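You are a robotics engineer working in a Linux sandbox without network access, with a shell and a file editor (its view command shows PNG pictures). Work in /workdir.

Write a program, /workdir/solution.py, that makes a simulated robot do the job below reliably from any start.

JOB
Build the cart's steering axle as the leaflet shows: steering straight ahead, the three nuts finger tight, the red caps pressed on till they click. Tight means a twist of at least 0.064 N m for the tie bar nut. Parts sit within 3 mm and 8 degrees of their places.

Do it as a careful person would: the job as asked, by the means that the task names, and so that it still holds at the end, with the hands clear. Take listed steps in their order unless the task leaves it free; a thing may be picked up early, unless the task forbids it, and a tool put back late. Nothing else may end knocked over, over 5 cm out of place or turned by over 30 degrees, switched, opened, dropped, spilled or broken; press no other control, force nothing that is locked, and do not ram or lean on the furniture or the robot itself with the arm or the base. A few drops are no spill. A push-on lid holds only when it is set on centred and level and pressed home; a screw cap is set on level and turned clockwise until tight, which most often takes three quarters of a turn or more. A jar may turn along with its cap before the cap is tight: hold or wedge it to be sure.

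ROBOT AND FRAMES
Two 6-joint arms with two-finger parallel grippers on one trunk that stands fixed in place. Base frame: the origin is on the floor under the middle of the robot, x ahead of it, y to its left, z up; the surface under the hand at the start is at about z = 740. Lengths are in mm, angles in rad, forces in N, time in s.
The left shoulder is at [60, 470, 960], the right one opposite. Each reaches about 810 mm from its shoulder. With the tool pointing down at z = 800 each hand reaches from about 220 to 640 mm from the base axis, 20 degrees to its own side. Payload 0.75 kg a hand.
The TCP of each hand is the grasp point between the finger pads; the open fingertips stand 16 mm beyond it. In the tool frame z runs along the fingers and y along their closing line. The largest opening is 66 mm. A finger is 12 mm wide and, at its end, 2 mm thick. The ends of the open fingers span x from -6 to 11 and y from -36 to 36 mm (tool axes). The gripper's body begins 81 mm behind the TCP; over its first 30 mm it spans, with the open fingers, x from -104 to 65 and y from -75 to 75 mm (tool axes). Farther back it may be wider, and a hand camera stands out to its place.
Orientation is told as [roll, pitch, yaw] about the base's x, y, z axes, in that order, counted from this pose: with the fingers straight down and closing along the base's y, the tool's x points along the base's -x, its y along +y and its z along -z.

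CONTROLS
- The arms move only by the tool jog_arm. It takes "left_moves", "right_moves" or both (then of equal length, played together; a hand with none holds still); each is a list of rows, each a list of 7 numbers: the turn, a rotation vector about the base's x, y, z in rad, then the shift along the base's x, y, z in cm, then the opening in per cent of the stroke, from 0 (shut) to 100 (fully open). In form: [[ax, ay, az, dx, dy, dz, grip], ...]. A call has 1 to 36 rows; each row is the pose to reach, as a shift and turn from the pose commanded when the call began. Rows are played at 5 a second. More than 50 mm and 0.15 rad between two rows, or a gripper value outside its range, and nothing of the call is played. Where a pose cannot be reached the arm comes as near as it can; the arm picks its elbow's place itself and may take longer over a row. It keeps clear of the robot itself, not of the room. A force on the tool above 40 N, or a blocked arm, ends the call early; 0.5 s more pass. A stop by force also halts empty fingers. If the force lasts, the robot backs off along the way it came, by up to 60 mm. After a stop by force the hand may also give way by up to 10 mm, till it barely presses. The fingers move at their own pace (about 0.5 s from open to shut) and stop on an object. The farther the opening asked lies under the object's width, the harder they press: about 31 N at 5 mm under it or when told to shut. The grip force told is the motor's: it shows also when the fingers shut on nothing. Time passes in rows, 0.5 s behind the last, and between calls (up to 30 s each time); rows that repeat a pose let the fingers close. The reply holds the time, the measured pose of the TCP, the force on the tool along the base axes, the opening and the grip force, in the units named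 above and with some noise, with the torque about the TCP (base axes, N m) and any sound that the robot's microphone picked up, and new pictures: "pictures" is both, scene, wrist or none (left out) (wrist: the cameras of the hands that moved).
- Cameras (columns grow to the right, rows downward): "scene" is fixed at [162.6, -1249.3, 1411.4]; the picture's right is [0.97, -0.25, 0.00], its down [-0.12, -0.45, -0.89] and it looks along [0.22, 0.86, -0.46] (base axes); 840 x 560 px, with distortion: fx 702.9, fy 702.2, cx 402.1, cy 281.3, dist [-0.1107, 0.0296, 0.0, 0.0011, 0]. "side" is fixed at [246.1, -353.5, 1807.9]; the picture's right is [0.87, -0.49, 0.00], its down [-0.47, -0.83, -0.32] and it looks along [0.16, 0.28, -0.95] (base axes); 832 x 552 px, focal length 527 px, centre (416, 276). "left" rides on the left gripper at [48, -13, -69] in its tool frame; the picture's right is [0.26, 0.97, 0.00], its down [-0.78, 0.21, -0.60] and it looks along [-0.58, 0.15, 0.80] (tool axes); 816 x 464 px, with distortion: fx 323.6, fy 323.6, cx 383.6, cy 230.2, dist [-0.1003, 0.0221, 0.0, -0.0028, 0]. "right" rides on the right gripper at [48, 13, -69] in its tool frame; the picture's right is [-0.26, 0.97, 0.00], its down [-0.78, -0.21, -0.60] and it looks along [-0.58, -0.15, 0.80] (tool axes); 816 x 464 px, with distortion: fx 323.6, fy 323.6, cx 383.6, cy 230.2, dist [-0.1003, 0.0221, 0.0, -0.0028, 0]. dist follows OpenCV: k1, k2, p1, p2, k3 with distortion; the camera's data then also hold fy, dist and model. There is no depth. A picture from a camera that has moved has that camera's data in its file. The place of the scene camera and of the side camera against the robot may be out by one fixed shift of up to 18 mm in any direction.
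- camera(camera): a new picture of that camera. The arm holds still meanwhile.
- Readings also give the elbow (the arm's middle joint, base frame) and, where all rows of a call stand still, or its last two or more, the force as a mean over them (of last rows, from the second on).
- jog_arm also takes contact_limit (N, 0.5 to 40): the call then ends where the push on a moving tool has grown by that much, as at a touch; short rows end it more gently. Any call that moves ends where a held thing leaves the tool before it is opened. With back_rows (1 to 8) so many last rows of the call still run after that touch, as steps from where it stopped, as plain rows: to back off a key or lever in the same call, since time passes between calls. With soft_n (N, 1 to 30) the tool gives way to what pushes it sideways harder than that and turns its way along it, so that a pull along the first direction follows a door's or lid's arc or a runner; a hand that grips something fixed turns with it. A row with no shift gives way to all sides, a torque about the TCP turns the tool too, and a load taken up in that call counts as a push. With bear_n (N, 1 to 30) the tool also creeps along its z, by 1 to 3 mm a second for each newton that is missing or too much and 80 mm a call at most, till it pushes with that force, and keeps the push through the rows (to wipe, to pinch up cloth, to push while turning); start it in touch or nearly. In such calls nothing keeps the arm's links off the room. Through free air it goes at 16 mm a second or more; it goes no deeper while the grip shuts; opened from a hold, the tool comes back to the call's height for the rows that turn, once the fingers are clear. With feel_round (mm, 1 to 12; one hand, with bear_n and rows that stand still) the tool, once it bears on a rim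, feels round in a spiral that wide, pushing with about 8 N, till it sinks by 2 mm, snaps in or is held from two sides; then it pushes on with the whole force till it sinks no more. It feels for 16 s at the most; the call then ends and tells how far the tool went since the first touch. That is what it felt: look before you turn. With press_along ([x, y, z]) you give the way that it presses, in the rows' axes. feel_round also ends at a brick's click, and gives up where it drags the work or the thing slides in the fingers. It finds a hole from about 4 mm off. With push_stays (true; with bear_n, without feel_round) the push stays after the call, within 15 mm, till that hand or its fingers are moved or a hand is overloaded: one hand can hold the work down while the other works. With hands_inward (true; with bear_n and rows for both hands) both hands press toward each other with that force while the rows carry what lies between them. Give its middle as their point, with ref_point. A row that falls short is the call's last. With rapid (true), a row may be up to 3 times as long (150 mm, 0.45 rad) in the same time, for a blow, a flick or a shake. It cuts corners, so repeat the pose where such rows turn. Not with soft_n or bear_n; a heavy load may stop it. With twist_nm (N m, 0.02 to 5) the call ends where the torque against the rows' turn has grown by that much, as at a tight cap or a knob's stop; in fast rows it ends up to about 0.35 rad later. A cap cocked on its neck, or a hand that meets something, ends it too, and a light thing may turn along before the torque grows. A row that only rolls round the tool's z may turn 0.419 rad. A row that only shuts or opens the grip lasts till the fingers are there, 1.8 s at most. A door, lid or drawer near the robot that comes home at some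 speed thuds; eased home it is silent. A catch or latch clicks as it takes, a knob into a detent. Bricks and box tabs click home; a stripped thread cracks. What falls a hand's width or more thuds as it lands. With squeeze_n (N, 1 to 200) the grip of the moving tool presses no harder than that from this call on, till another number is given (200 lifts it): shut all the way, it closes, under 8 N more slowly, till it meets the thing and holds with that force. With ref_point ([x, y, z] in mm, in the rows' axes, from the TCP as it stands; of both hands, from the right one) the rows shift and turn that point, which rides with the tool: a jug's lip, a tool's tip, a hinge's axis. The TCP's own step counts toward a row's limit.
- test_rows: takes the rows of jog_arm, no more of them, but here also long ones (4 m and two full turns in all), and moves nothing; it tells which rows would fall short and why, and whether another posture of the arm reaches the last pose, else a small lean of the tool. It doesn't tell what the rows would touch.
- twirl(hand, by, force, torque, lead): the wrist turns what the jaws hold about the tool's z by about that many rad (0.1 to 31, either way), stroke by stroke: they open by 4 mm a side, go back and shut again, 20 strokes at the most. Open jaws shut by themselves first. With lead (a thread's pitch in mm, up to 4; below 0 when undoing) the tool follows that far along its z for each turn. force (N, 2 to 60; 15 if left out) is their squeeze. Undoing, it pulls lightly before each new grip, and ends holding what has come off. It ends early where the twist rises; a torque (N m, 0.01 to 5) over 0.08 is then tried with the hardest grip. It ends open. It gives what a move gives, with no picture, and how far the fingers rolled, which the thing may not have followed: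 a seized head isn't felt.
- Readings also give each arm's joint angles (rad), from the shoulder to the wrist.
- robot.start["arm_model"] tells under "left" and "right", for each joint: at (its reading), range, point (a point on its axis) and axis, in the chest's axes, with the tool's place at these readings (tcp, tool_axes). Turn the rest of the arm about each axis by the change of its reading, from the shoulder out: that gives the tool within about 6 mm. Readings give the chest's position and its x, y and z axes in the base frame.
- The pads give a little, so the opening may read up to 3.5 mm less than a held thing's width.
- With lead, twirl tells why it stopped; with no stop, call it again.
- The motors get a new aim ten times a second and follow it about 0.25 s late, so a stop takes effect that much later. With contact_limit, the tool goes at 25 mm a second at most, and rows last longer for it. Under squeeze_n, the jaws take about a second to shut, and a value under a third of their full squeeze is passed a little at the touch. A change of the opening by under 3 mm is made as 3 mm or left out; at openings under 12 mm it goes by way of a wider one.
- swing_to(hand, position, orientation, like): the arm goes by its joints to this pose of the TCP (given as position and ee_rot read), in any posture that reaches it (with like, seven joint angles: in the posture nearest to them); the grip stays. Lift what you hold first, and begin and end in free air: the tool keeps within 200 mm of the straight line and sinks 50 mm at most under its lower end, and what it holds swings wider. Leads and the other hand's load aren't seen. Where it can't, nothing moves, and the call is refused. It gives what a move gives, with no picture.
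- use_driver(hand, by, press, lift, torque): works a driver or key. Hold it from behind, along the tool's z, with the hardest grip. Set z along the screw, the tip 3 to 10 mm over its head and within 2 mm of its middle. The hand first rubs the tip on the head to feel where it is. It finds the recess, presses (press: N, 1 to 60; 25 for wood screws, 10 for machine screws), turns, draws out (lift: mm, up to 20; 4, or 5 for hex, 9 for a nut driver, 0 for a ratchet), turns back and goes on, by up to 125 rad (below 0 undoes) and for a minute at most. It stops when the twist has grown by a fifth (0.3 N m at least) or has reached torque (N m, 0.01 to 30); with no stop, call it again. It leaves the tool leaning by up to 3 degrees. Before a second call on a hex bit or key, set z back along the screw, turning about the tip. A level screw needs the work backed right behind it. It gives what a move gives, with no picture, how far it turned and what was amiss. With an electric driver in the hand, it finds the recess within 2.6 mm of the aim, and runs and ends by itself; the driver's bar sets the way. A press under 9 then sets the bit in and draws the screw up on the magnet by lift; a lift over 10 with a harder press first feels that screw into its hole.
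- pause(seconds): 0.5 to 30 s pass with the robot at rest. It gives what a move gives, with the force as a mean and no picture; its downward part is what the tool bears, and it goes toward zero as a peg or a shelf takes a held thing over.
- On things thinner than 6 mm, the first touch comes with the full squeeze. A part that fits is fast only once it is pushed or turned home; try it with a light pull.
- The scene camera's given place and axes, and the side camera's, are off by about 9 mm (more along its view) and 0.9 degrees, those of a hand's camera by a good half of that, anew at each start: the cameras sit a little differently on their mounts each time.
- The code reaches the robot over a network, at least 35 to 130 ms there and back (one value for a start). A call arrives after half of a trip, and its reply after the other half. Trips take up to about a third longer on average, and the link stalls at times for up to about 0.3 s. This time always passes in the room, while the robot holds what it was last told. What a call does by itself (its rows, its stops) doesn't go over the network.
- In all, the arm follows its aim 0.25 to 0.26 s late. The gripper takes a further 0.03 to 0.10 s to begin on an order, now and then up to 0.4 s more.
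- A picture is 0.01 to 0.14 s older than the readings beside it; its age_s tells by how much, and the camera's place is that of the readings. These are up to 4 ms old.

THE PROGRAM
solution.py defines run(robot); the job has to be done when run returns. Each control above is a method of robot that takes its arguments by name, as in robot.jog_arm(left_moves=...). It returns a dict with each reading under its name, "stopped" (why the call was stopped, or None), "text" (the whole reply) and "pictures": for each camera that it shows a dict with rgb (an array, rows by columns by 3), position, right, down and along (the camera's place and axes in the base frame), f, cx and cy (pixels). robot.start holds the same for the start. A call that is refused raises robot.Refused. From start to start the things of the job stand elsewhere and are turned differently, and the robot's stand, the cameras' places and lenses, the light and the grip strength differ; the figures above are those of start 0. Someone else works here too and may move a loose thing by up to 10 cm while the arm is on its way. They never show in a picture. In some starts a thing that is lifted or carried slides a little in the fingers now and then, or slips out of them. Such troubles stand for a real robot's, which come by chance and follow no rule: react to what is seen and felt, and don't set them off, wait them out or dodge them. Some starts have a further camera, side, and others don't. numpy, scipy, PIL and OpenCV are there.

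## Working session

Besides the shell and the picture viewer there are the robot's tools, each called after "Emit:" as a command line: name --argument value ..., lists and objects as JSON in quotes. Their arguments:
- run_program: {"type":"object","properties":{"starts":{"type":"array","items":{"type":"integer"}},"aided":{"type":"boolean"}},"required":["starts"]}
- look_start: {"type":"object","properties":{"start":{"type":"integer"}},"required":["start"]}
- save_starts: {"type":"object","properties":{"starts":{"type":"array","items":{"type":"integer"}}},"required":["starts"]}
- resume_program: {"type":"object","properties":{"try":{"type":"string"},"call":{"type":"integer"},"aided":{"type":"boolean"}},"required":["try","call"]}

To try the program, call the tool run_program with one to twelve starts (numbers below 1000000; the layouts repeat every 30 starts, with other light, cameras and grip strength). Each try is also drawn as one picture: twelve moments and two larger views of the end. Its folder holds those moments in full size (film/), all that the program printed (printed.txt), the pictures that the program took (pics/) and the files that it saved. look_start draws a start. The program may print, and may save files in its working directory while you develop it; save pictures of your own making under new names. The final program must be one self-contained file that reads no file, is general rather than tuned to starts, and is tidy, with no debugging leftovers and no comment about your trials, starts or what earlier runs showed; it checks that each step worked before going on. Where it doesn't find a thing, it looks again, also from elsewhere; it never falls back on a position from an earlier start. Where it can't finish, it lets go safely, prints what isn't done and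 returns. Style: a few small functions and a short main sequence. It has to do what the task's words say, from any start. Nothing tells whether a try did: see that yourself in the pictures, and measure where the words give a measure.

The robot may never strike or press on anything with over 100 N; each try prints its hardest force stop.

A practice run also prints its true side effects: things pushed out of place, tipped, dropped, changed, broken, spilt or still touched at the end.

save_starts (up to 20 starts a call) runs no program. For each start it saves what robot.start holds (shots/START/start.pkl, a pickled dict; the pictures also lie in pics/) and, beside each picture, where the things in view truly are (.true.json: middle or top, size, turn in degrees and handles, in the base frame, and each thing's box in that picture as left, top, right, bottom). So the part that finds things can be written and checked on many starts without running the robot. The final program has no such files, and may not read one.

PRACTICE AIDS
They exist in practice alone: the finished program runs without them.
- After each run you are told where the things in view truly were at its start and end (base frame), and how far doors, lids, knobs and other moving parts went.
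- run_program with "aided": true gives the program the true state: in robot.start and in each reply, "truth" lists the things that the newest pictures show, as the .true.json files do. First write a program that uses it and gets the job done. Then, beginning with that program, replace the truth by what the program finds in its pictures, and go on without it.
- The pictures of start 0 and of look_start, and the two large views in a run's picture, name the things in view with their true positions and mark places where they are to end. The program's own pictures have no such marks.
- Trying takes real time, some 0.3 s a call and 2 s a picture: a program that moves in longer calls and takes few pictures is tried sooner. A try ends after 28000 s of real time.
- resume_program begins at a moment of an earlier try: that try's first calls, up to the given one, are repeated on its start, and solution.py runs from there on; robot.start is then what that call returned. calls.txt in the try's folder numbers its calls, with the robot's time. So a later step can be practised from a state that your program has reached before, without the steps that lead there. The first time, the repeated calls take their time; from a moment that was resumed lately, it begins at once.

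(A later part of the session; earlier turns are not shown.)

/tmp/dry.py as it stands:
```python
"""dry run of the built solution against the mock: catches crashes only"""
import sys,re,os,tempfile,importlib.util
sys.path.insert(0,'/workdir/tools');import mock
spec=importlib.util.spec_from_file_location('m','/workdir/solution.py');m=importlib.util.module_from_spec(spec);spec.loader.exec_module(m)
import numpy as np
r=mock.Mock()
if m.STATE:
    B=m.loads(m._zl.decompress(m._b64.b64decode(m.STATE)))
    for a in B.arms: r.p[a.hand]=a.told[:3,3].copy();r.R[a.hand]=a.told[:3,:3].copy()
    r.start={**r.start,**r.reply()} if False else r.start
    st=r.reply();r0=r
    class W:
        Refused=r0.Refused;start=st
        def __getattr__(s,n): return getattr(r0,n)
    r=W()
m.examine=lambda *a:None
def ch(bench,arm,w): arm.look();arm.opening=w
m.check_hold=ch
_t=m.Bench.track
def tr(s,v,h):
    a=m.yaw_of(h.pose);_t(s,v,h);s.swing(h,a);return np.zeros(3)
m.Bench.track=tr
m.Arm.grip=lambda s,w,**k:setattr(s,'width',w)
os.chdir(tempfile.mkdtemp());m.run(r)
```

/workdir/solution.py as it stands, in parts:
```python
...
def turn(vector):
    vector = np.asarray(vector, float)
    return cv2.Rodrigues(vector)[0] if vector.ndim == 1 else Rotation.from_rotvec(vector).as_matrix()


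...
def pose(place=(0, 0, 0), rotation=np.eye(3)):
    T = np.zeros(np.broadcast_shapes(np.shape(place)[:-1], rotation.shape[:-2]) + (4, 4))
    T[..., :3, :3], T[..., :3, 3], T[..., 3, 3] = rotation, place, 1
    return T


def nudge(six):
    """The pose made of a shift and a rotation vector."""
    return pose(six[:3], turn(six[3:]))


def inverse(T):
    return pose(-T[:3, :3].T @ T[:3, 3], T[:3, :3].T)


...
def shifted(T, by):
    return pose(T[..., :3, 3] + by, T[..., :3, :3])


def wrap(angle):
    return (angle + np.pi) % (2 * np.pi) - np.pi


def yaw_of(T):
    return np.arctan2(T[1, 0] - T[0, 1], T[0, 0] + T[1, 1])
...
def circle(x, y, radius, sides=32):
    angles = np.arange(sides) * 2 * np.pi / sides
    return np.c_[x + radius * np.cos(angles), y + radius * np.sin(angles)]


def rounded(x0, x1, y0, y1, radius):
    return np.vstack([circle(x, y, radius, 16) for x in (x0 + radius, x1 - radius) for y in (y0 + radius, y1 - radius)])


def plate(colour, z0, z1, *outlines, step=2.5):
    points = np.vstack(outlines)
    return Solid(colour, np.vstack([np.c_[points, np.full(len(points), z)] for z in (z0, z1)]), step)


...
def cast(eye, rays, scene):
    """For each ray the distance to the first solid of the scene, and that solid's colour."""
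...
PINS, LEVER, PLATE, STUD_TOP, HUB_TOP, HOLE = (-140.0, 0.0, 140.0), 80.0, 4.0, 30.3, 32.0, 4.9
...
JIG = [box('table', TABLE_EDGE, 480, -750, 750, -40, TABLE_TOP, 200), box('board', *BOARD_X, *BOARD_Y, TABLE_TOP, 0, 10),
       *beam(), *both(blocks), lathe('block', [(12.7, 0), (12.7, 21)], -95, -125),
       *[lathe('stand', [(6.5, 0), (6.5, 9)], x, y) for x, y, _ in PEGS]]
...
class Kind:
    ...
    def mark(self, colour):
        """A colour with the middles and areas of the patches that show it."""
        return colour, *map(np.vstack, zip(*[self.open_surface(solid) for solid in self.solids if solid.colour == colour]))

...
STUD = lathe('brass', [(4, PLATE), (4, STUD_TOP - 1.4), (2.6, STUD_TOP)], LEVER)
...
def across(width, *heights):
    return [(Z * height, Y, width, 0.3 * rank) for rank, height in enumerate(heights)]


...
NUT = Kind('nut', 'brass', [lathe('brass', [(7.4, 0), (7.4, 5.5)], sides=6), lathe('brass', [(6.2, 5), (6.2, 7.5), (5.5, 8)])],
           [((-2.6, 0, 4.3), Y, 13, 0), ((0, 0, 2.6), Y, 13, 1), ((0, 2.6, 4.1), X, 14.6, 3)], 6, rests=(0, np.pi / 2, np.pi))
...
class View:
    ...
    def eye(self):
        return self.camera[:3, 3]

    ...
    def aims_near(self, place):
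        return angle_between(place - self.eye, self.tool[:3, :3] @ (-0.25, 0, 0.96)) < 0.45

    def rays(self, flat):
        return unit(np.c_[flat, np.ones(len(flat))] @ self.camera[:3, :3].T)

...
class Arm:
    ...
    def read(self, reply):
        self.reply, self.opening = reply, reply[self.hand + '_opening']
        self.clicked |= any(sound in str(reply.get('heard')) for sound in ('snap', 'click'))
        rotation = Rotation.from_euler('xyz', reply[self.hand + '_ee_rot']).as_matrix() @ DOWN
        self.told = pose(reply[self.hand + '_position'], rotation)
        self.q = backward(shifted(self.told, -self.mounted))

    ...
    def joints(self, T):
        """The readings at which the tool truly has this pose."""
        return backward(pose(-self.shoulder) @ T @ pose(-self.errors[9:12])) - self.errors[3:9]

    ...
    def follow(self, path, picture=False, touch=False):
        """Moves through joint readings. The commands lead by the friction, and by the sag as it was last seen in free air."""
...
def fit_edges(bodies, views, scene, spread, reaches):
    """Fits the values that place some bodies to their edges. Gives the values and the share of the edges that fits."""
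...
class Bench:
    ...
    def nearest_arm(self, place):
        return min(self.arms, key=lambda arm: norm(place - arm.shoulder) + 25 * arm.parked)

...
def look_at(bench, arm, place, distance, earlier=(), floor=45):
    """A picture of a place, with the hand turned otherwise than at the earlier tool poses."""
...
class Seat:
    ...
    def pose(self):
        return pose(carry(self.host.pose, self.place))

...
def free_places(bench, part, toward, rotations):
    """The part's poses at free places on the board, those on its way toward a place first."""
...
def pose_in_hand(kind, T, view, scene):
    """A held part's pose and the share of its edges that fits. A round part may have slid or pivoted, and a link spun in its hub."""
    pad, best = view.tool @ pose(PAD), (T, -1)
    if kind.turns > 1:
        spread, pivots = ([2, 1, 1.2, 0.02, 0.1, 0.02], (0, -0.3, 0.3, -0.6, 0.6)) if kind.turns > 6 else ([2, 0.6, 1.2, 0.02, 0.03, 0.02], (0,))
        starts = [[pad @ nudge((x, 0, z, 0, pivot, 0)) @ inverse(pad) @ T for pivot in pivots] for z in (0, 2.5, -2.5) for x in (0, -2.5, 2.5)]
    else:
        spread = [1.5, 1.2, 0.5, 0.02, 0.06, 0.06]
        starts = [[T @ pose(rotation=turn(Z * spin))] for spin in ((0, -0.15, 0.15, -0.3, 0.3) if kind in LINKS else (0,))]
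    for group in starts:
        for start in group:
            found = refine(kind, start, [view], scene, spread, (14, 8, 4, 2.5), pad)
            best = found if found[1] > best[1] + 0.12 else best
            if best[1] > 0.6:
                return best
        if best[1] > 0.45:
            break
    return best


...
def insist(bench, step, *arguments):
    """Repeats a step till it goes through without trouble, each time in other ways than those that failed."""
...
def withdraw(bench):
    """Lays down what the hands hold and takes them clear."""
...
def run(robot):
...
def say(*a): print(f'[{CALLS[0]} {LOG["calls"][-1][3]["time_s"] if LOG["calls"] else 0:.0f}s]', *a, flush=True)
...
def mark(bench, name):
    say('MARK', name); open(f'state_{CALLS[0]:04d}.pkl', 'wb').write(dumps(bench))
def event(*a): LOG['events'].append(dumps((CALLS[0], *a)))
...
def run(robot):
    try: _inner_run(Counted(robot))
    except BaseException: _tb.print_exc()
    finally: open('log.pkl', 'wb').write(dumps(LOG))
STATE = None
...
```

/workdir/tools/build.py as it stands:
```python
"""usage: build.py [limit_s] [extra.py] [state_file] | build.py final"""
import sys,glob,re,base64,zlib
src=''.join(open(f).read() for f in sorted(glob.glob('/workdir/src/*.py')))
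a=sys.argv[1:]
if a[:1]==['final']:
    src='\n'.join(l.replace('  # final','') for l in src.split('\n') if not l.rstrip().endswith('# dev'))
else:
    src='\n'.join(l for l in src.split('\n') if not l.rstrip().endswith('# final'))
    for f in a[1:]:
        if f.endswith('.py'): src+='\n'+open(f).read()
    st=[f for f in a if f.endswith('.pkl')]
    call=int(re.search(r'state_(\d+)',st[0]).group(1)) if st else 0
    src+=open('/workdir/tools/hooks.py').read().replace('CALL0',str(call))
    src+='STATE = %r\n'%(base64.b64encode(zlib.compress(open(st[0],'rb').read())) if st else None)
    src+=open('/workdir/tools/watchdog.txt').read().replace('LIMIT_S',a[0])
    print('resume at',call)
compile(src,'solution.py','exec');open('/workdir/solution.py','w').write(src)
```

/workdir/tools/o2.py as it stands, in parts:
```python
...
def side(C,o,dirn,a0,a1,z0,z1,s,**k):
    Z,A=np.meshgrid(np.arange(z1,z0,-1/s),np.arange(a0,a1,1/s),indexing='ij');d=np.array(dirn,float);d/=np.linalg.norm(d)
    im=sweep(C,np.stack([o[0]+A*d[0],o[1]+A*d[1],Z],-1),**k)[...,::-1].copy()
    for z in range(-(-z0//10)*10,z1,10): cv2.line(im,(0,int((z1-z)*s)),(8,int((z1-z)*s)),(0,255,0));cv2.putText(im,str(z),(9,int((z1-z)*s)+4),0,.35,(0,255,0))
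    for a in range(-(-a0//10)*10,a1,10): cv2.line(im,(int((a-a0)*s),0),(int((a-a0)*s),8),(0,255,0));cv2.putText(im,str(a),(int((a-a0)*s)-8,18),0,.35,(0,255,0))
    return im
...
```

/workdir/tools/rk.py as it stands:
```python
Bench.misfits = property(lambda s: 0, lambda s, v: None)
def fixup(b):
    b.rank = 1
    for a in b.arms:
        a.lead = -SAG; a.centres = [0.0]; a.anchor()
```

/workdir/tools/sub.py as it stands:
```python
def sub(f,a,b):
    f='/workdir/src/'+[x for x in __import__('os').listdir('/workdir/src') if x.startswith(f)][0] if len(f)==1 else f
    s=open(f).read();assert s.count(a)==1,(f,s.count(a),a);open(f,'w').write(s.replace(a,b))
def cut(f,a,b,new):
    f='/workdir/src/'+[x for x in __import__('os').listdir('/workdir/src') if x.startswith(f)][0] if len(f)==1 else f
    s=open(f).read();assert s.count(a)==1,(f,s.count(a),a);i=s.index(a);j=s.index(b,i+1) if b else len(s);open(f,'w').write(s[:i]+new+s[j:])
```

View /workdir/runs/031_start133/film.png

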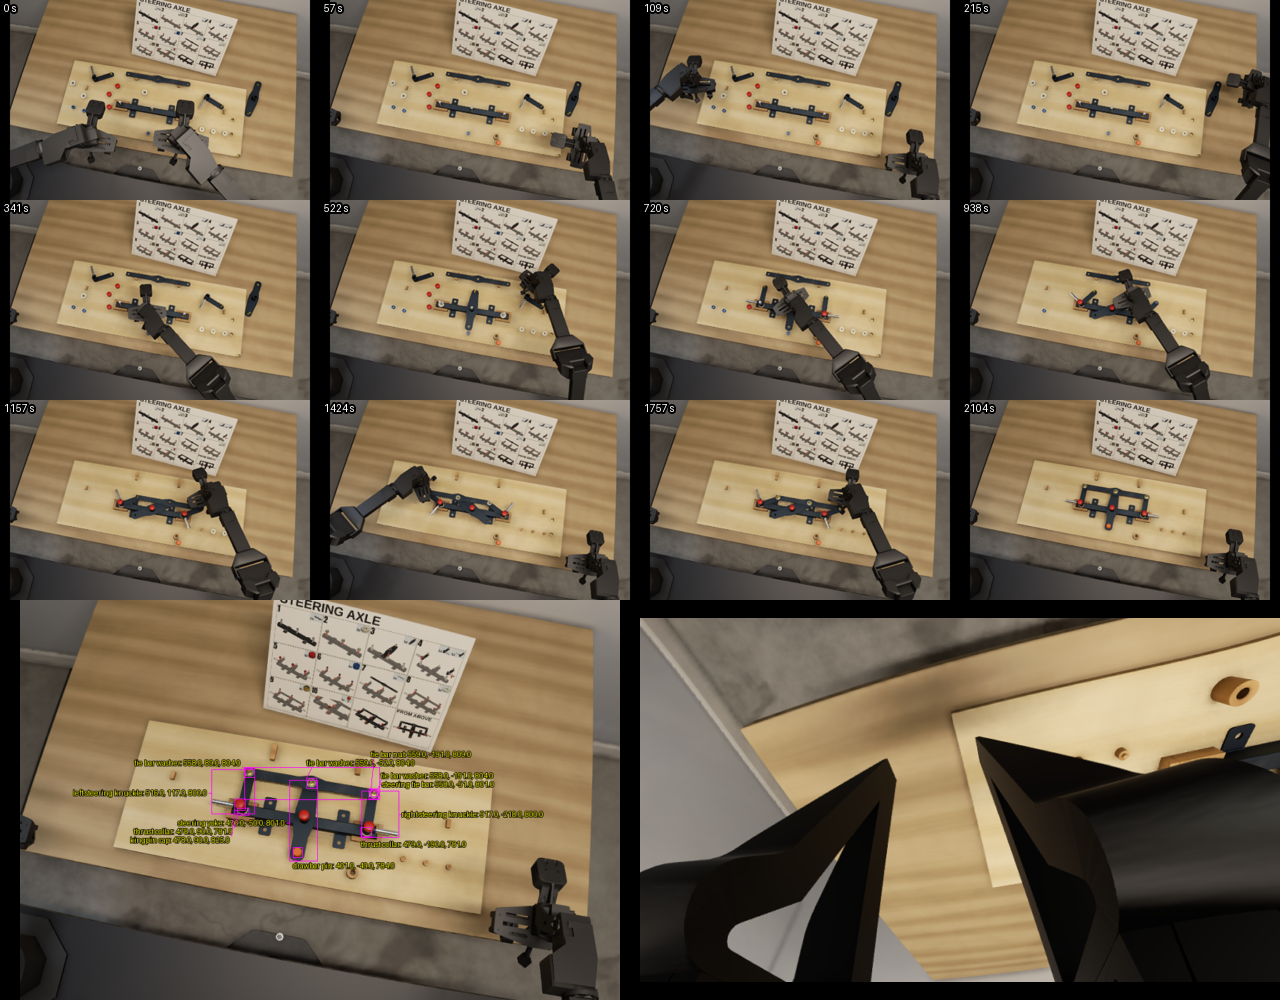

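```bash
cd /workdir; python3 tools/build.py final && wc -l solution.py && grep -n "say(\|mark(bench\|event(\|STATE\|# dev\|# final\|open(\|pickle\|truth\|import " solution.py; echo ---; python3 -m pyflakes solution.py 2>&1 | head; python3 - <<'E'
import ast,re,collections,builtins
s=open('/workdir/solution.py').read();t=ast.parse(s)
words=collections.Counter(re.findall(r'\w+',s))
for n in ast.walk(t):
    if isinstance(n,(ast.FunctionDef,ast.ClassDef)) and words[n.name]<2 and not n.name.startswith('__'): print('unused def',n.name)
    if isinstance(n,ast.FunctionDef):
        st={x.id for x in ast.walk(n) if isinstance(x,ast.Name) and isinstance(x.ctx,ast.Store)}|{a.arg for a in n.args.args}
        ld={x.id for x in ast.walk(n) if isinstance(x,ast.Name) and isinstance(x.ctx,ast.Load)}
        u=st-ld-{'_','self'}
        if u: print('unused local',n.name,u)
top={x.id for n in t.body if isinstance(n,ast.Assign) for x in ast.walk(n) if isinstance(x,ast.Name) and isinstance(x.ctx,ast.Store)}
print('unused const',[k for k in top if words[k]<2])
at=collections.Counter((x.attr,type(x.ctx).__name__) for x in ast.walk(t) if isinstance(x,ast.Attribute))
print('unused attr',[a for (a,c) in at if c=='Store' and not at[a,'Load']])
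bound={x.id for x in ast.walk(t) if isinstance(x,ast.Name) and isinstance(x.ctx,ast.Store)}|{x.arg for x in ast.walk(t) if isinstance(x,ast.arg)}|{x.name for x in ast.walk(t) if isinstance(x,(ast.FunctionDef,ast.ClassDef,ast.ExceptHandler))}|{(a.asname or a.name) for x in ast.walk(t) if isinstance(x,(ast.Import,ast.ImportFrom)) for a in x.names}|set(dir(builtins))
print('undefined',{x.id for x in ast.walk(t) if isinstance(x,ast.Name)}-bound)
print('longest line',max(map(len,s.split('\n'))),'over 140:',sum(len(l)>140 for l in s.split('\n')))
E
echo ---; grep -n "#" solution.py | cut -c1-170; tail -28 solution.py
```

```text
2229 solution.py
6:import contextlib
7:import functools
8:import itertools
10:import cv2
11:import numpy as np
12:from scipy import ndimage
13:from scipy.spatial import ConvexHull
14:from scipy.spatial.transform import Rotation
---
python3.13: No module named pyflakes
unused def wrap
unused def run
unused local sight {'share'}
unused const []
unused attr []
undefined set()
longest line 160 over 140: 15
---
29:# ---------------------------------------------------------------- poses and solids
178:# ---------------------------------------------------------------- what things look like
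183:# For finding edges: signals of the linear channels that fall at a thing's outline, and the backgrounds where they do.
197:# For finding things: margins that are over 0 on a colour, and over 1 where it is plain.
368:# ---------------------------------------------------------------- pictures
522:# ---------------------------------------------------------------- the arms
736:# ---------------------------------------------------------------- finding the jig and the arms' errors
785:# ---------------------------------------------------------------- finding the parts
1210:# ---------------------------------------------------------------- moving about and looking
1298:# ---------------------------------------------------------------- planning grasps
1519:# ---------------------------------------------------------------- picking up and putting down
1733:# ---------------------------------------------------------------- fitting parts
1940:# ---------------------------------------------------------------- caps, nuts and steering
2107:# ---------------------------------------------------------------- the leaflet's steps
    insist(bench, set_steering, 0, 0.018)


STEPS = [(survey, 'finding the parts'), (fit_collars, 'the thrust collars'), (fit_links, 'the yoke and the knuckles'),
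         (fit_caps, 'the red caps'), (fit_spacers, 'the spacers'), (fit_tie_bar, 'the tie bar'), (fit_washers, 'the washers'),
         (fit_nuts, 'the nuts'), (fit_drawbar_pin, 'the drawbar pin'), (set_straight, 'steering straight ahead')]


def withdraw(bench):
    """Lays down what the hands hold and takes them clear."""
    with contextlib.suppress(Trouble, Stuck):
        recover(bench)
    for arm in bench.arms:
        with contextlib.suppress(Trouble):
            park(bench, arm)


def run(robot):
    bench = Bench([Arm(robot, 'right'), Arm(robot, 'left')])
    for rank, (step, _) in enumerate(STEPS):
        try:
            step(bench)
        except (Stuck, robot.Refused) as reason:
            print(f'Stopped, as {reason}. Not done: {", ".join(words for _, words in STEPS[rank:])}.')
            break
    else:
        print('The steering axle is built.')
    withdraw(bench)
```

```bash
cd /workdir && cat tools/dry.py | head -50; cat tools/hooks.py | head -70
```

```text
"""Dry run of the built solution against a mock with joint play and sag (no contact, no real pictures): catches crashes only."""
import sys,re,os,tempfile,importlib.util
sys.path.insert(0,'/workdir/tools');import mock
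spec=importlib.util.spec_from_file_location('m','/workdir/solution.py');m=importlib.util.module_from_spec(spec);spec.loader.exec_module(m)
import numpy as np
B=m.loads(m._zl.decompress(m._b64.b64decode(m.STATE)));A={a.hand:a for a in B.arms}
class M(mock.Mock):
    def __init__(s):
        super().__init__();s.s0=s.start;s.c={h:a.command.copy() for h,a in A.items()};s.q={h:a.q.copy() for h,a in A.items()};s.sync()
    def sync(s):
        for h,a in A.items(): T=m.forward(s.q[h]);s.p[h]=T[:3,3]+a.mounted;s.R[h]=T[:3,:3]
    def jog_arm(s,left_moves=None,right_moves=None,pictures=None,**k):
        hs=[]
        for h,rows in(('left',left_moves),('right',right_moves)):
            if rows is None: continue
            a=np.array([[0]*7]+rows,float);assert 1<=len(rows)<=36;assert np.linalg.norm(np.diff(a[:,3:6],axis=0),axis=1).max()<=5.0001
            T=m.forward(s.c[h])
            for r in a[1:]:
                s.c[h]=m.backward(m.pose(T[:3,3]+r[3:6]*10,m.turn(r[:3])@T[:3,:3]));s.q[h]=np.clip(s.q[h],s.c[h]+m.SAG-m.FRICTION,s.c[h]+m.SAG+m.FRICTION)
            s.g[h]=max(a[-1,6]*.66,13);hs.append(h)
        s.sync();return {**s.reply(hs if pictures else ()),**({'heard':'snap'} if 'bear_n' in k else {}),**({'stopped':'twist'} if 'twist_nm' in k and len(left_moves or right_moves)>20 else {})}
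    def swing_to(s,hand,position,orientation,like):
        h=hand;s.c[h]=m.backward(m.pose(np.array(position)-A[h].mounted,m.Rotation.from_euler('xyz',orientation).as_matrix()@m.DOWN));s.q[h]=np.clip(s.q[h],s.c[h]+m.SAG-m.FRICTION,s.c[h]+m.SAG+m.FRICTION);s.sync();return s.reply()
r0=M()
class W:
    Refused=r0.Refused;start=r0.reply()
    def __getattr__(s,n): return getattr(r0,n)
m.examine=lambda *a:None
def ch(bench,arm,w): arm.look();arm.opening=w;return 1
m.check_hold=ch;m.Arm.holds=lambda s,w:True
_t=m.Bench.track
def tr(s,v,h,*x):
    a=m.yaw_of(h.pose);_t(s,v,h);s.swing(h,a);s.misfits=0;return np.zeros(3)
m.Bench.track=tr
_c=m.seat_score
m.seat_score=lambda *a:(_c(*a),1)[1]
_p=m.passes_bar
m.passes_bar=lambda *a:(_p(*a),True)[1]
_b=m.bites
m.bites=lambda a:(_b(a),True)[1]
os.chdir(tempfile.mkdtemp());m.run(W())

# ================= development hooks =================
import pickle as _pk, io as _io, base64 as _b64, zlib as _zl, time as _tm, traceback as _tb
np.set_printoptions(precision=2, suppress=True, linewidth=200)
LOG = dict(views=[], calls=[], events=[])
CALLS = [CALL0]
class Counted:
    def __init__(s, r): s._r = r; s.start = r.start; s.Refused = r.Refused
    def __getattr__(s, n):
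        f = getattr(s._r, n)
        def g(**k):
            o = f(**k); CALLS[0] += 1
            LOG['calls'].append((CALLS[0], n, k, {a: b for a, b in o.items() if a not in ('pictures',)}))
            if o.get('stopped') or any('out of reach' in a for a in o): say('CALL', n, o.get('stopped'), [a for a in o if 'out of reach' in a])
            for a in o:
                if not a.startswith(('left_', 'right_', 'left j', 'right j', 'chest', 'time_s', 'stopped', 'text', 'pictures', 'stops so far', 'truth', 'right joints allow', 'left joints allow')): say('KEY', a, o[a])
            return o
        return g
def say(*a): print(f'[{CALLS[0]} {LOG["calls"][-1][3]["time_s"] if LOG["calls"] else 0:.0f}s]', *a, flush=True)
_look0 = Arm.look
def _look(s):
    v = _look0(s); v.call, v.hand = CALLS[0], s.hand; LOG['views'].append(dumps(v)); return v
Arm.look = _look
KINDS = {k.name: k for k in list(globals().values()) if isinstance(k, Kind)}
def _new(name): return object.__new__(globals()[name])
class _P(_pk.Pickler):
    def __init__(s, f, light): super().__init__(f); s.light = light
    def persistent_id(s, o):
        if o is _new: return ('new',)
        if isinstance(o, Kind): return ('kind', o.name)
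        if isinstance(o, Counted): return ('robot',)
        if isinstance(o, View): return ('view', {k: v for k, v in o.__dict__.items() if k not in ('rgb', 'smooth', 'linear', 'fingers', 'glitter')})
    def reducer_override(s, o):
        for c, drop in ((Arm, ('robot', 'reply')), (Part, ()), (Seat, ()), (Bench, ('views',))):
            if isinstance(o, c): return _new, (c.__name__,), {k: v for k, v in o.__dict__.items() if k not in drop}
        return NotImplemented
Part.seat = None
Part.fast = False
def nut_truth(arm): return [(t['name'][-6:], t['centre'], t['yaw'], t['tilt']) for t in arm.reply.get('truth', []) if 'nut' in t['name'] and t['centre'][2] > 790]
Arm.lead = -SAG
Arm.clicked = False
Arm.shunned = ()
Arm.aims = []
Bench.avoided = []
Bench.misfits = 0
def dumps(o):
    f = _io.BytesIO(); _P(f, True).dump(o); return f.getvalue()
def loads(b, robot=None, folder=None):
    class U(_pk.Unpickler):
        def persistent_load(s, p):
            if p[0] == 'kind': return KINDS[p[1]]
            if p[0] == 'robot': return robot
            if p[0] == 'new': return _new
            o = object.__new__(dict(view=View, arm=Arm, part=Part, bench=Bench)[p[0]]); o.__dict__.update(p[1])
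            if p[0] == 'arm':
                o.robot, o.load = robot, None
                if robot: o.read(robot.start)
            if p[0] == 'bench':
                o.views = []; o.beam = Part(BEAM, np.eye(4)); o.lost = np.zeros(3)
                for a, i in zip(o.arms, o.load): a.load = None if i is None else o.parts[i]
            if p[0] == 'view':
                o.signals = {}; o.fingers = [(FINGERS[side], o.tool @ pose(Y * side * o.opening / 2)) for side in FINGERS]
                o.__class__ = LazyView; o.folder = folder
            return o
    o = U(_io.BytesIO(b)).load()
    if isinstance(o, Bench):
        o.views = []
        for a in o.arms:
            a.robot = robot
            if robot: a.read(robot.start)
```

```bash
cd /workdir && grep -n "^class Seat" -A62 src/f_* | cut -c1-170; grep -n "def sight" -A16 src/f_* | cut -c1-170; sed -n 70,200p tools/hooks.py | cut -c1-150; awk 'length>140{print FILENAME":"FNR": "length}' solution.py | tr '\n' ' '
```

```text
239:def sightings(colour, height, views, scene):
240-    """The places, most telling first, where the pictures show a colour that the scene does not explain."""
241-    heat = np.zeros(np.array(Relief.SHAPE) // 4 + 1)
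242-    flat = np.mgrid[-1.5:1.6:0.008, -0.8:0.8:0.008].transpose(1, 2, 0)
243-    for view in views:
244-        pixels = view.distort(flat)
245-        margins = TESTS[colour](*view.colours(pixels))
246-        if colour == 'brass':
247-            margins *= view.sample(view.glitter, pixels) > 0.055
248-        shown = flat[(margins > 0.3) & view.inside(pixels)]
249-        rays = view.rays(shown)
250-        far, keep = cast(view.eye, rays, scene + view.fingers)[0], True
251-        for aside in circle(0, 0, 0.01, 4):
252-            keep &= np.isin(cast(view.eye, view.rays(shown + aside), scene + view.fingers)[1], ['board', 'table']) & (far < 480)
253-        points = view.eye + rays[keep] * (far[keep] + height / rays[keep, 2])[:, None]
254-        own = np.zeros_like(heat)
255-        np.add.at(own, tuple(JIG_RELIEF.cells(points) // 4), (far[keep] * 0.008) ** 2)
--
380:    def sight(self, view, seat):
381-        """A seat's place as a view shows it: by the whole axle, and then by the seat's own stud if it has one."""
382-        shift = self.track(view, seat.host)
383-        if seat.on_stud:
384-            scene = [(JIG, pose(shift))] + [([solid for solid in part.kind.solids if solid is not STUD], shifted(part.pose, shift * bool(part.seat)))
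385-                                            for part in self.parts]
386-            own, share = fit_edges(lambda by: [([STUD], shifted(seat.host.pose, shift + by))], [view], scene, [1.2, 1.2, 0.3], (7, 4, 2.5))
387-            say('stud', own, round(share, 2))  # dev
388-            event('stud', seat.host.kind, shifted(seat.host.pose, shift + own), [view], self.parts, self.parts.index(seat.host))  # dev
389-            shift = shift + own
390-        return seat.pose[:3, 3] + shift
391-
392-    def identify(self, kinds, place, spread, views):
393-        """The part of one of these kinds that the views show best at a place, and how well they agree with it."""
394-        scene, relief = self.scene(), self.ground()
395-        views = best_views(views, place, scene, 3)
396-        if len(views) < 2:
            if robot: a.read(robot.start)
    return o
class LazyView(View):
    def __getattr__(s, n):
        if n not in ('rgb', 'smooth'): raise AttributeError(n)
        s.rgb = cv2.imread(picfile(s.folder, s.call, s.hand))[..., ::-1].copy(); s.smooth = cv2.GaussianBlur(s.rgb, (0, 0), 0.9)
        return s.__dict__[n]
def mark(bench, name):
    say('MARK', name); open(f'state_{CALLS[0]:04d}.pkl', 'wb').write(dumps(bench))
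def event(*a): LOG['events'].append(dumps((CALLS[0], *a)))
def resumed(robot):
    b = loads(_zl.decompress(_b64.b64decode(STATE)), robot)
    if 'fixup' in globals(): fixup(b)
    return b
_inner_run = run
def run(robot):
    try: _inner_run(Counted(robot))
    except BaseException: _tb.print_exc()
    finally: open('log.pkl', 'wb').write(dumps(LOG))
solution.py:289: 160 solution.py:332: 143 solution.py:339: 155 solution.py:350: 142 solution.py:356: 150 solution.py:1127: 144 solution.py:1134: 150 solution.py:1153: 142 solution.py:1166: 149 solution.py:1419: 147 solution.py:1599: 145 solution.py:1600: 143 solution.py:1665: 146 solution.py:1683: 147 solution.py:2083: 144 
```

```bash
cd /workdir && grep -n "class Seat\|class Part\|class Bench" -A9 solution.py | cut -c1-150; for n in 289 332 339 350 356 1127 1134 1153 1166 1419 1599 1600 1665 1683 2083; do sed -n ${n}p solution.py; done; grep -n "wrap" tools/*.py | head -3
```

```text
787:class Part:
788-    def __init__(self, kind, T):
789-        self.kind, self.pose, self.seat, self.fast = kind, T, None, False
790-
791-    @property
792-    def middle(self):
793-        return carry(self.pose, self.kind.middle)
794-
795-    @property
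796-    def tilt(self):
--
1058:class Bench:
1059-    """The jig and the parts that have been found."""
1060-    WANTED = [(TIE_BAR, 1), (YOKE, 1), (LEFT_KNUCKLE, 1), (RIGHT_KNUCKLE, 1), (DRAWBAR_PIN, 1), (CAP, 3), (SPACER, 3),
1061-              (WASHER, 3), (COLLAR, 3), (NUT, 3)]
1062-
1063-    def __init__(self, arms):
1064-        self.arms, self.views, self.beam, self.lost = arms, [], Part(BEAM, np.eye(4)), np.zeros(3)
1065-        self.parts, self.avoided, self.misfits = [Part(LEAFLET, pose((205, -80, 0)))], [], 0
1066-
1067-    def of(self, kind):
--
1309:class Seat:
1310-    """Where a part belongs on another, how far over that place it has to start, and how far over it it is let go."""
1311-
1312-    def __init__(self, host, place, rise, drop=0):
1313-        self.host, self.place, self.rise, self.drop = host, place, rise, drop
1314-
1315-    @property
1316-    def pose(self):
1317-        return pose(carry(self.host.pose, self.place))
1318-
        hidden = [(points @ other.planes[:, :3].T + other.planes[:, 3] < 0.02).all(1) for other in self.solids if other is not solid and other.colour != 'hole']
    solids = [plate('black', 0, PLATE, outline) for outline in (rounded(-94, -10, -16, 16, 12.5), [*waist, *rounded(50, 92, -15.3, 15.3, 12)])]
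    outlines = [[*rounded(-10.6, 10.6, 20, 151.2, 4), (-10.6, 6), (10.6, 6)], [*circle(0, -141, 10.6), (-10.6, -6), (10.6, -6)], cheek, np.negative(cheek)]
    marks = [('white', carry(slope, paper), np.tile(slope[:3, 2], (len(paper), 1))), ('wood', np.array(around), np.tile(Z, (len(around), 1)))]
WASHER = Kind('washer', 'white', faced_ring(10.3, 2) + [lathe('hole', [(4.4, z), (4.4, z + 0.1)]) for z in (-0.02, 1.92)], across(20, 1, 0), 24, True)
        moving = [part for part in self.parts if part.seat and (link in (part, part.seat.host) or self.tied and part.kind not in (COLLAR, CAP))]
        behind, ground = cast(view.eye, rays[free], [(JIG, np.eye(4))] + [(part.kind.solids, part.pose) for part in self.parts if part not in moving])
            return [(part.kind.solids, shifted(part.pose, values[:3])) for part in [self.beam] + self.parts if part.seat or part is self.beam]
            scene = [(JIG, pose(shift))] + [([solid for solid in part.kind.solids if solid is not STUD], shifted(part.pose, shift * bool(part.seat)))
        relays = (plan_relay(part, stage, seat.drop, relief, picks, puts) for stage in free_places(bench, part, seat.pose[:3, 3], rotations)[:160])
        spread, pivots = ([2, 1, 1.2, 0.02, 0.1, 0.02], (0, -0.3, 0.3, -0.6, 0.6)) if kind.turns > 6 else ([2, 0.6, 1.2, 0.02, 0.03, 0.02], (0,))
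        starts = [[pad @ nudge((x, 0, z, 0, pivot, 0)) @ inverse(pad) @ T for pivot in pivots] for z in (0, 2.5, -2.5) for x in (0, -2.5, 2.5)]
    """The place round which most of the table is yet to be seen twice from near by, away from earlier aims and best on the working arm's side."""
                views.append(look_at(bench, bench.nearest_arm(place), place, distance, [view.tool for view in views if view.aims_near(place)], 25))
        arm.follow([arm.joints(pose(link.pose[:3, 3] + turn(Z * aim) @ own[:3, 3], link.pose[:3, :3] @ own[:3, :3]))], picture=True, touch=True)
tools/trackset.py:5:        fresh={TN[t['name']]:wrap(np.radians(t['yaw']+90)) for t in o.get('truth',[]) if t['name'] in TN and 'pictures' in k}
```

```bash
cd /workdir && python3 - <<'E'
exec(open('tools/sub.py').read())
sub('a',"def wrap(angle):\n    return (angle + np.pi) % (2 * np.pi) - np.pi\n\n\n","")
sub('b',"        hidden = [(points @ other.planes[:, :3].T + other.planes[:, 3] < 0.02).all(1) for other in self.solids if other is not solid and other.colour != 'hole']\n",
"        others = [other for other in self.solids if other is not solid and other.colour != 'hole']\n        hidden = [(points @ other.planes[:, :3].T + other.planes[:, 3] < 0.02).all(1) for other in others]\n")
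sub('b',"    solids = [plate('black', 0, PLATE, outline) for outline in (rounded(-94, -10, -16, 16, 12.5), [*waist, *rounded(50, 92, -15.3, 15.3, 12)])]\n",
"    outlines = rounded(-94, -10, -16, 16, 12.5), [*waist, *rounded(50, 92, -15.3, 15.3, 12)]\n    solids = [plate('black', 0, PLATE, outline) for outline in outlines]\n")
sub('b',"    outlines = [[*rounded(-10.6, 10.6, 20, 151.2, 4), (-10.6, 6), (10.6, 6)], [*circle(0, -141, 10.6), (-10.6, -6), (10.6, -6)], cheek, np.negative(cheek)]\n",
"    shanks = [*rounded(-10.6, 10.6, 20, 151.2, 4), (-10.6, 6), (10.6, 6)], [*circle(0, -141, 10.6), (-10.6, -6), (10.6, -6)]\n    outlines = [*shanks, cheek, np.negative(cheek)]\n")
sub('b',"(len(paper), 1))), ('wood',","(len(paper), 1))),\n             ('wood',")
sub('b',"for z in (-0.02, 1.92)], across(20, 1, 0), 24, True)","for z in (-0.02, 1.92)],\n              across(20, 1, 0), 24, True)")
sub('f',"        moving = [part for part in self.parts if part.seat and (link in","        moving = [part for part in self.parts\n                  if part.seat and (link in")
sub('f',"        behind, ground = cast(view.eye, rays[free], [(JIG, np.eye(4))] + [(part.kind.solids, part.pose) for part in self.parts if part not in moving])\n",
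"        still = [(JIG, np.eye(4))] + [(part.kind.solids, part.pose) for part in self.parts if part not in moving]\n        behind, ground = cast(view.eye, rays[free], still)\n")
sub('f',"            return [(part.kind.solids, shifted(part.pose, values[:3])) for part in [self.beam] + self.parts if part.seat or part is self.beam]\n",
"            return [(part.kind.solids, shifted(part.pose, values[:3]))\n                    for part in [self.beam] + self.parts if part.seat or part is self.beam]\n")
cut('f',"            scene = [(JIG, pose(shift))] + [([solid","            event('stud'",
"""            scene = [([solid for solid in part.kind.solids if solid is not STUD], shifted(part.pose, shift * bool(part.seat)))
                     for part in self.parts]
            own, _ = fit_edges(lambda by: [([STUD], shifted(seat.host.pose, shift + by))], [view], [(JIG, pose(shift))] + scene,
                               [1.2, 1.2, 0.3], (7, 4, 2.5))
            say('stud', own, round(_, 2))  # dev
""")
sub('h',"relief, picks, puts) for stage in free_places(","relief, picks, puts)\n                  for stage in free_places(")
cut('i',"    if kind.turns > 1:\n        spread, pivots","    else:\n        spread = [1.5",
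"""    if kind.turns > 1:
        spread = [2, 0.6, 1.2, 0.02, 0.03, 0.02] if kind is NUT else [2, 1, 1.2, 0.02, 0.1, 0.02]
        pivots = (0,) if kind is NUT else (0, -0.3, 0.3, -0.6, 0.6)
        starts = [[pad @ nudge((x, 0, z, 0, pivot, 0)) @ inverse(pad) @ T for pivot in pivots]
                  for z in (0, 2.5, -2.5) for x in (0, -2.5, 2.5)]
""")
sub('i','"""The place round which most of the table is yet to be seen twice from near by, away from earlier aims and best on the working arm\'s side."""',
'"""Where the table has been seen least from near by, away from earlier aims and best on the working arm\'s side."""')
sub('i',"                views.append(look_at(bench, bench.nearest_arm(place), place, distance, [view.tool for view in views if view.aims_near(place)], 25))\n",
"                earlier = [view.tool for view in views if view.aims_near(place)]\n                views.append(look_at(bench, bench.nearest_arm(place), place, distance, earlier, 25))\n")
sub('j',"        arm.follow([arm.joints(pose(link.pose[:3, 3] + turn(Z * aim) @ own[:3, 3], link.pose[:3, :3] @ own[:3, :3]))], picture=True, touch=True)\n",
"        goal = pose(link.pose[:3, 3] + turn(Z * aim) @ own[:3, 3], link.pose[:3, :3] @ own[:3, :3])\n        arm.follow([arm.joints(goal)], picture=True, touch=True)\n")
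cut('k',"def withdraw(bench):","def run(robot):",'''def withdraw(bench, refused):
    """Lays down what the hands hold and takes them clear."""
    with contextlib.suppress(Stuck, refused):
        insist(bench, recover)
    for arm in bench.arms:
        with contextlib.suppress(Stuck, refused):
            insist(bench, park, arm)


''')
sub('k',"        except (Stuck, robot.Refused) as reason:\n","        except Exception as reason:\n            _tb.print_exc()  # dev\n")
sub('k',"    withdraw(bench)\n","    withdraw(bench, robot.Refused)\n")
E
echo "wrap=lambda a:(a+np.pi)%(2*np.pi)-np.pi" >> tools/lib.py
diff -r bak/src_031 src | grep -c '^[<>]'; python3 tools/build.py 2400 tools/rk.py v/s0/state_0034.pkl; timeout 560 python3 tools/dry.py 2>&1 | tail -12 | cut -c1-160; python3 tools/build.py final; cp -r src bak/src_032; cp solution.py bak/final_032.py; python3 -c "
import runpy;m=runpy.run_path('/workdir/solution.py');print('imports ok', callable(m['run']))"; grep -c "say(\|mark(bench\|event(\|STATE\|_tb\|# dev" solution.py; tail -24 solution.py
```

```text
69
resume at 34
    ~~~~^^^^^^^
  File "/workdir/solution.py", line 2246, in set_straight
    insist(bench, set_steering, 0, 0.018)
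    ~~~~~~^^^^^^^^^^^^^^^^^^^^^^^^^^^^^^^
  File "/workdir/solution.py", line 2158, in insist
    return step(bench, *arguments)
  File "/workdir/solution.py", line 2147, in set_steering
    raise Stuck('the steering does not stay where it is set')
m.Stuck: the steering does not stay where it is set
Stopped, as the steering does not stay where it is set. Not done: steering straight ahead.
[896 0s] MARK end
real s 110 cpu s 152
imports ok True
0
         (fit_caps, 'the red caps'), (fit_spacers, 'the spacers'), (fit_tie_bar, 'the tie bar'), (fit_washers, 'the washers'),
         (fit_nuts, 'the nuts'), (fit_drawbar_pin, 'the drawbar pin'), (set_straight, 'steering straight ahead')]


def withdraw(bench, refused):
    """Lays down what the hands hold and takes them clear."""
    with contextlib.suppress(Stuck, refused):
        insist(bench, recover)
    for arm in bench.arms:
        with contextlib.suppress(Stuck, refused):
            insist(bench, park, arm)


def run(robot):
    bench = Bench([Arm(robot, 'right'), Arm(robot, 'left')])
    for rank, (step, _) in enumerate(STEPS):
        try:
            step(bench)
        except Exception as reason:
            print(f'Stopped, as {reason}. Not done: {", ".join(words for _, words in STEPS[rank:])}.')
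            break
    else:
        print('The steering axle is built.')
    withdraw(bench, robot.Refused)
```

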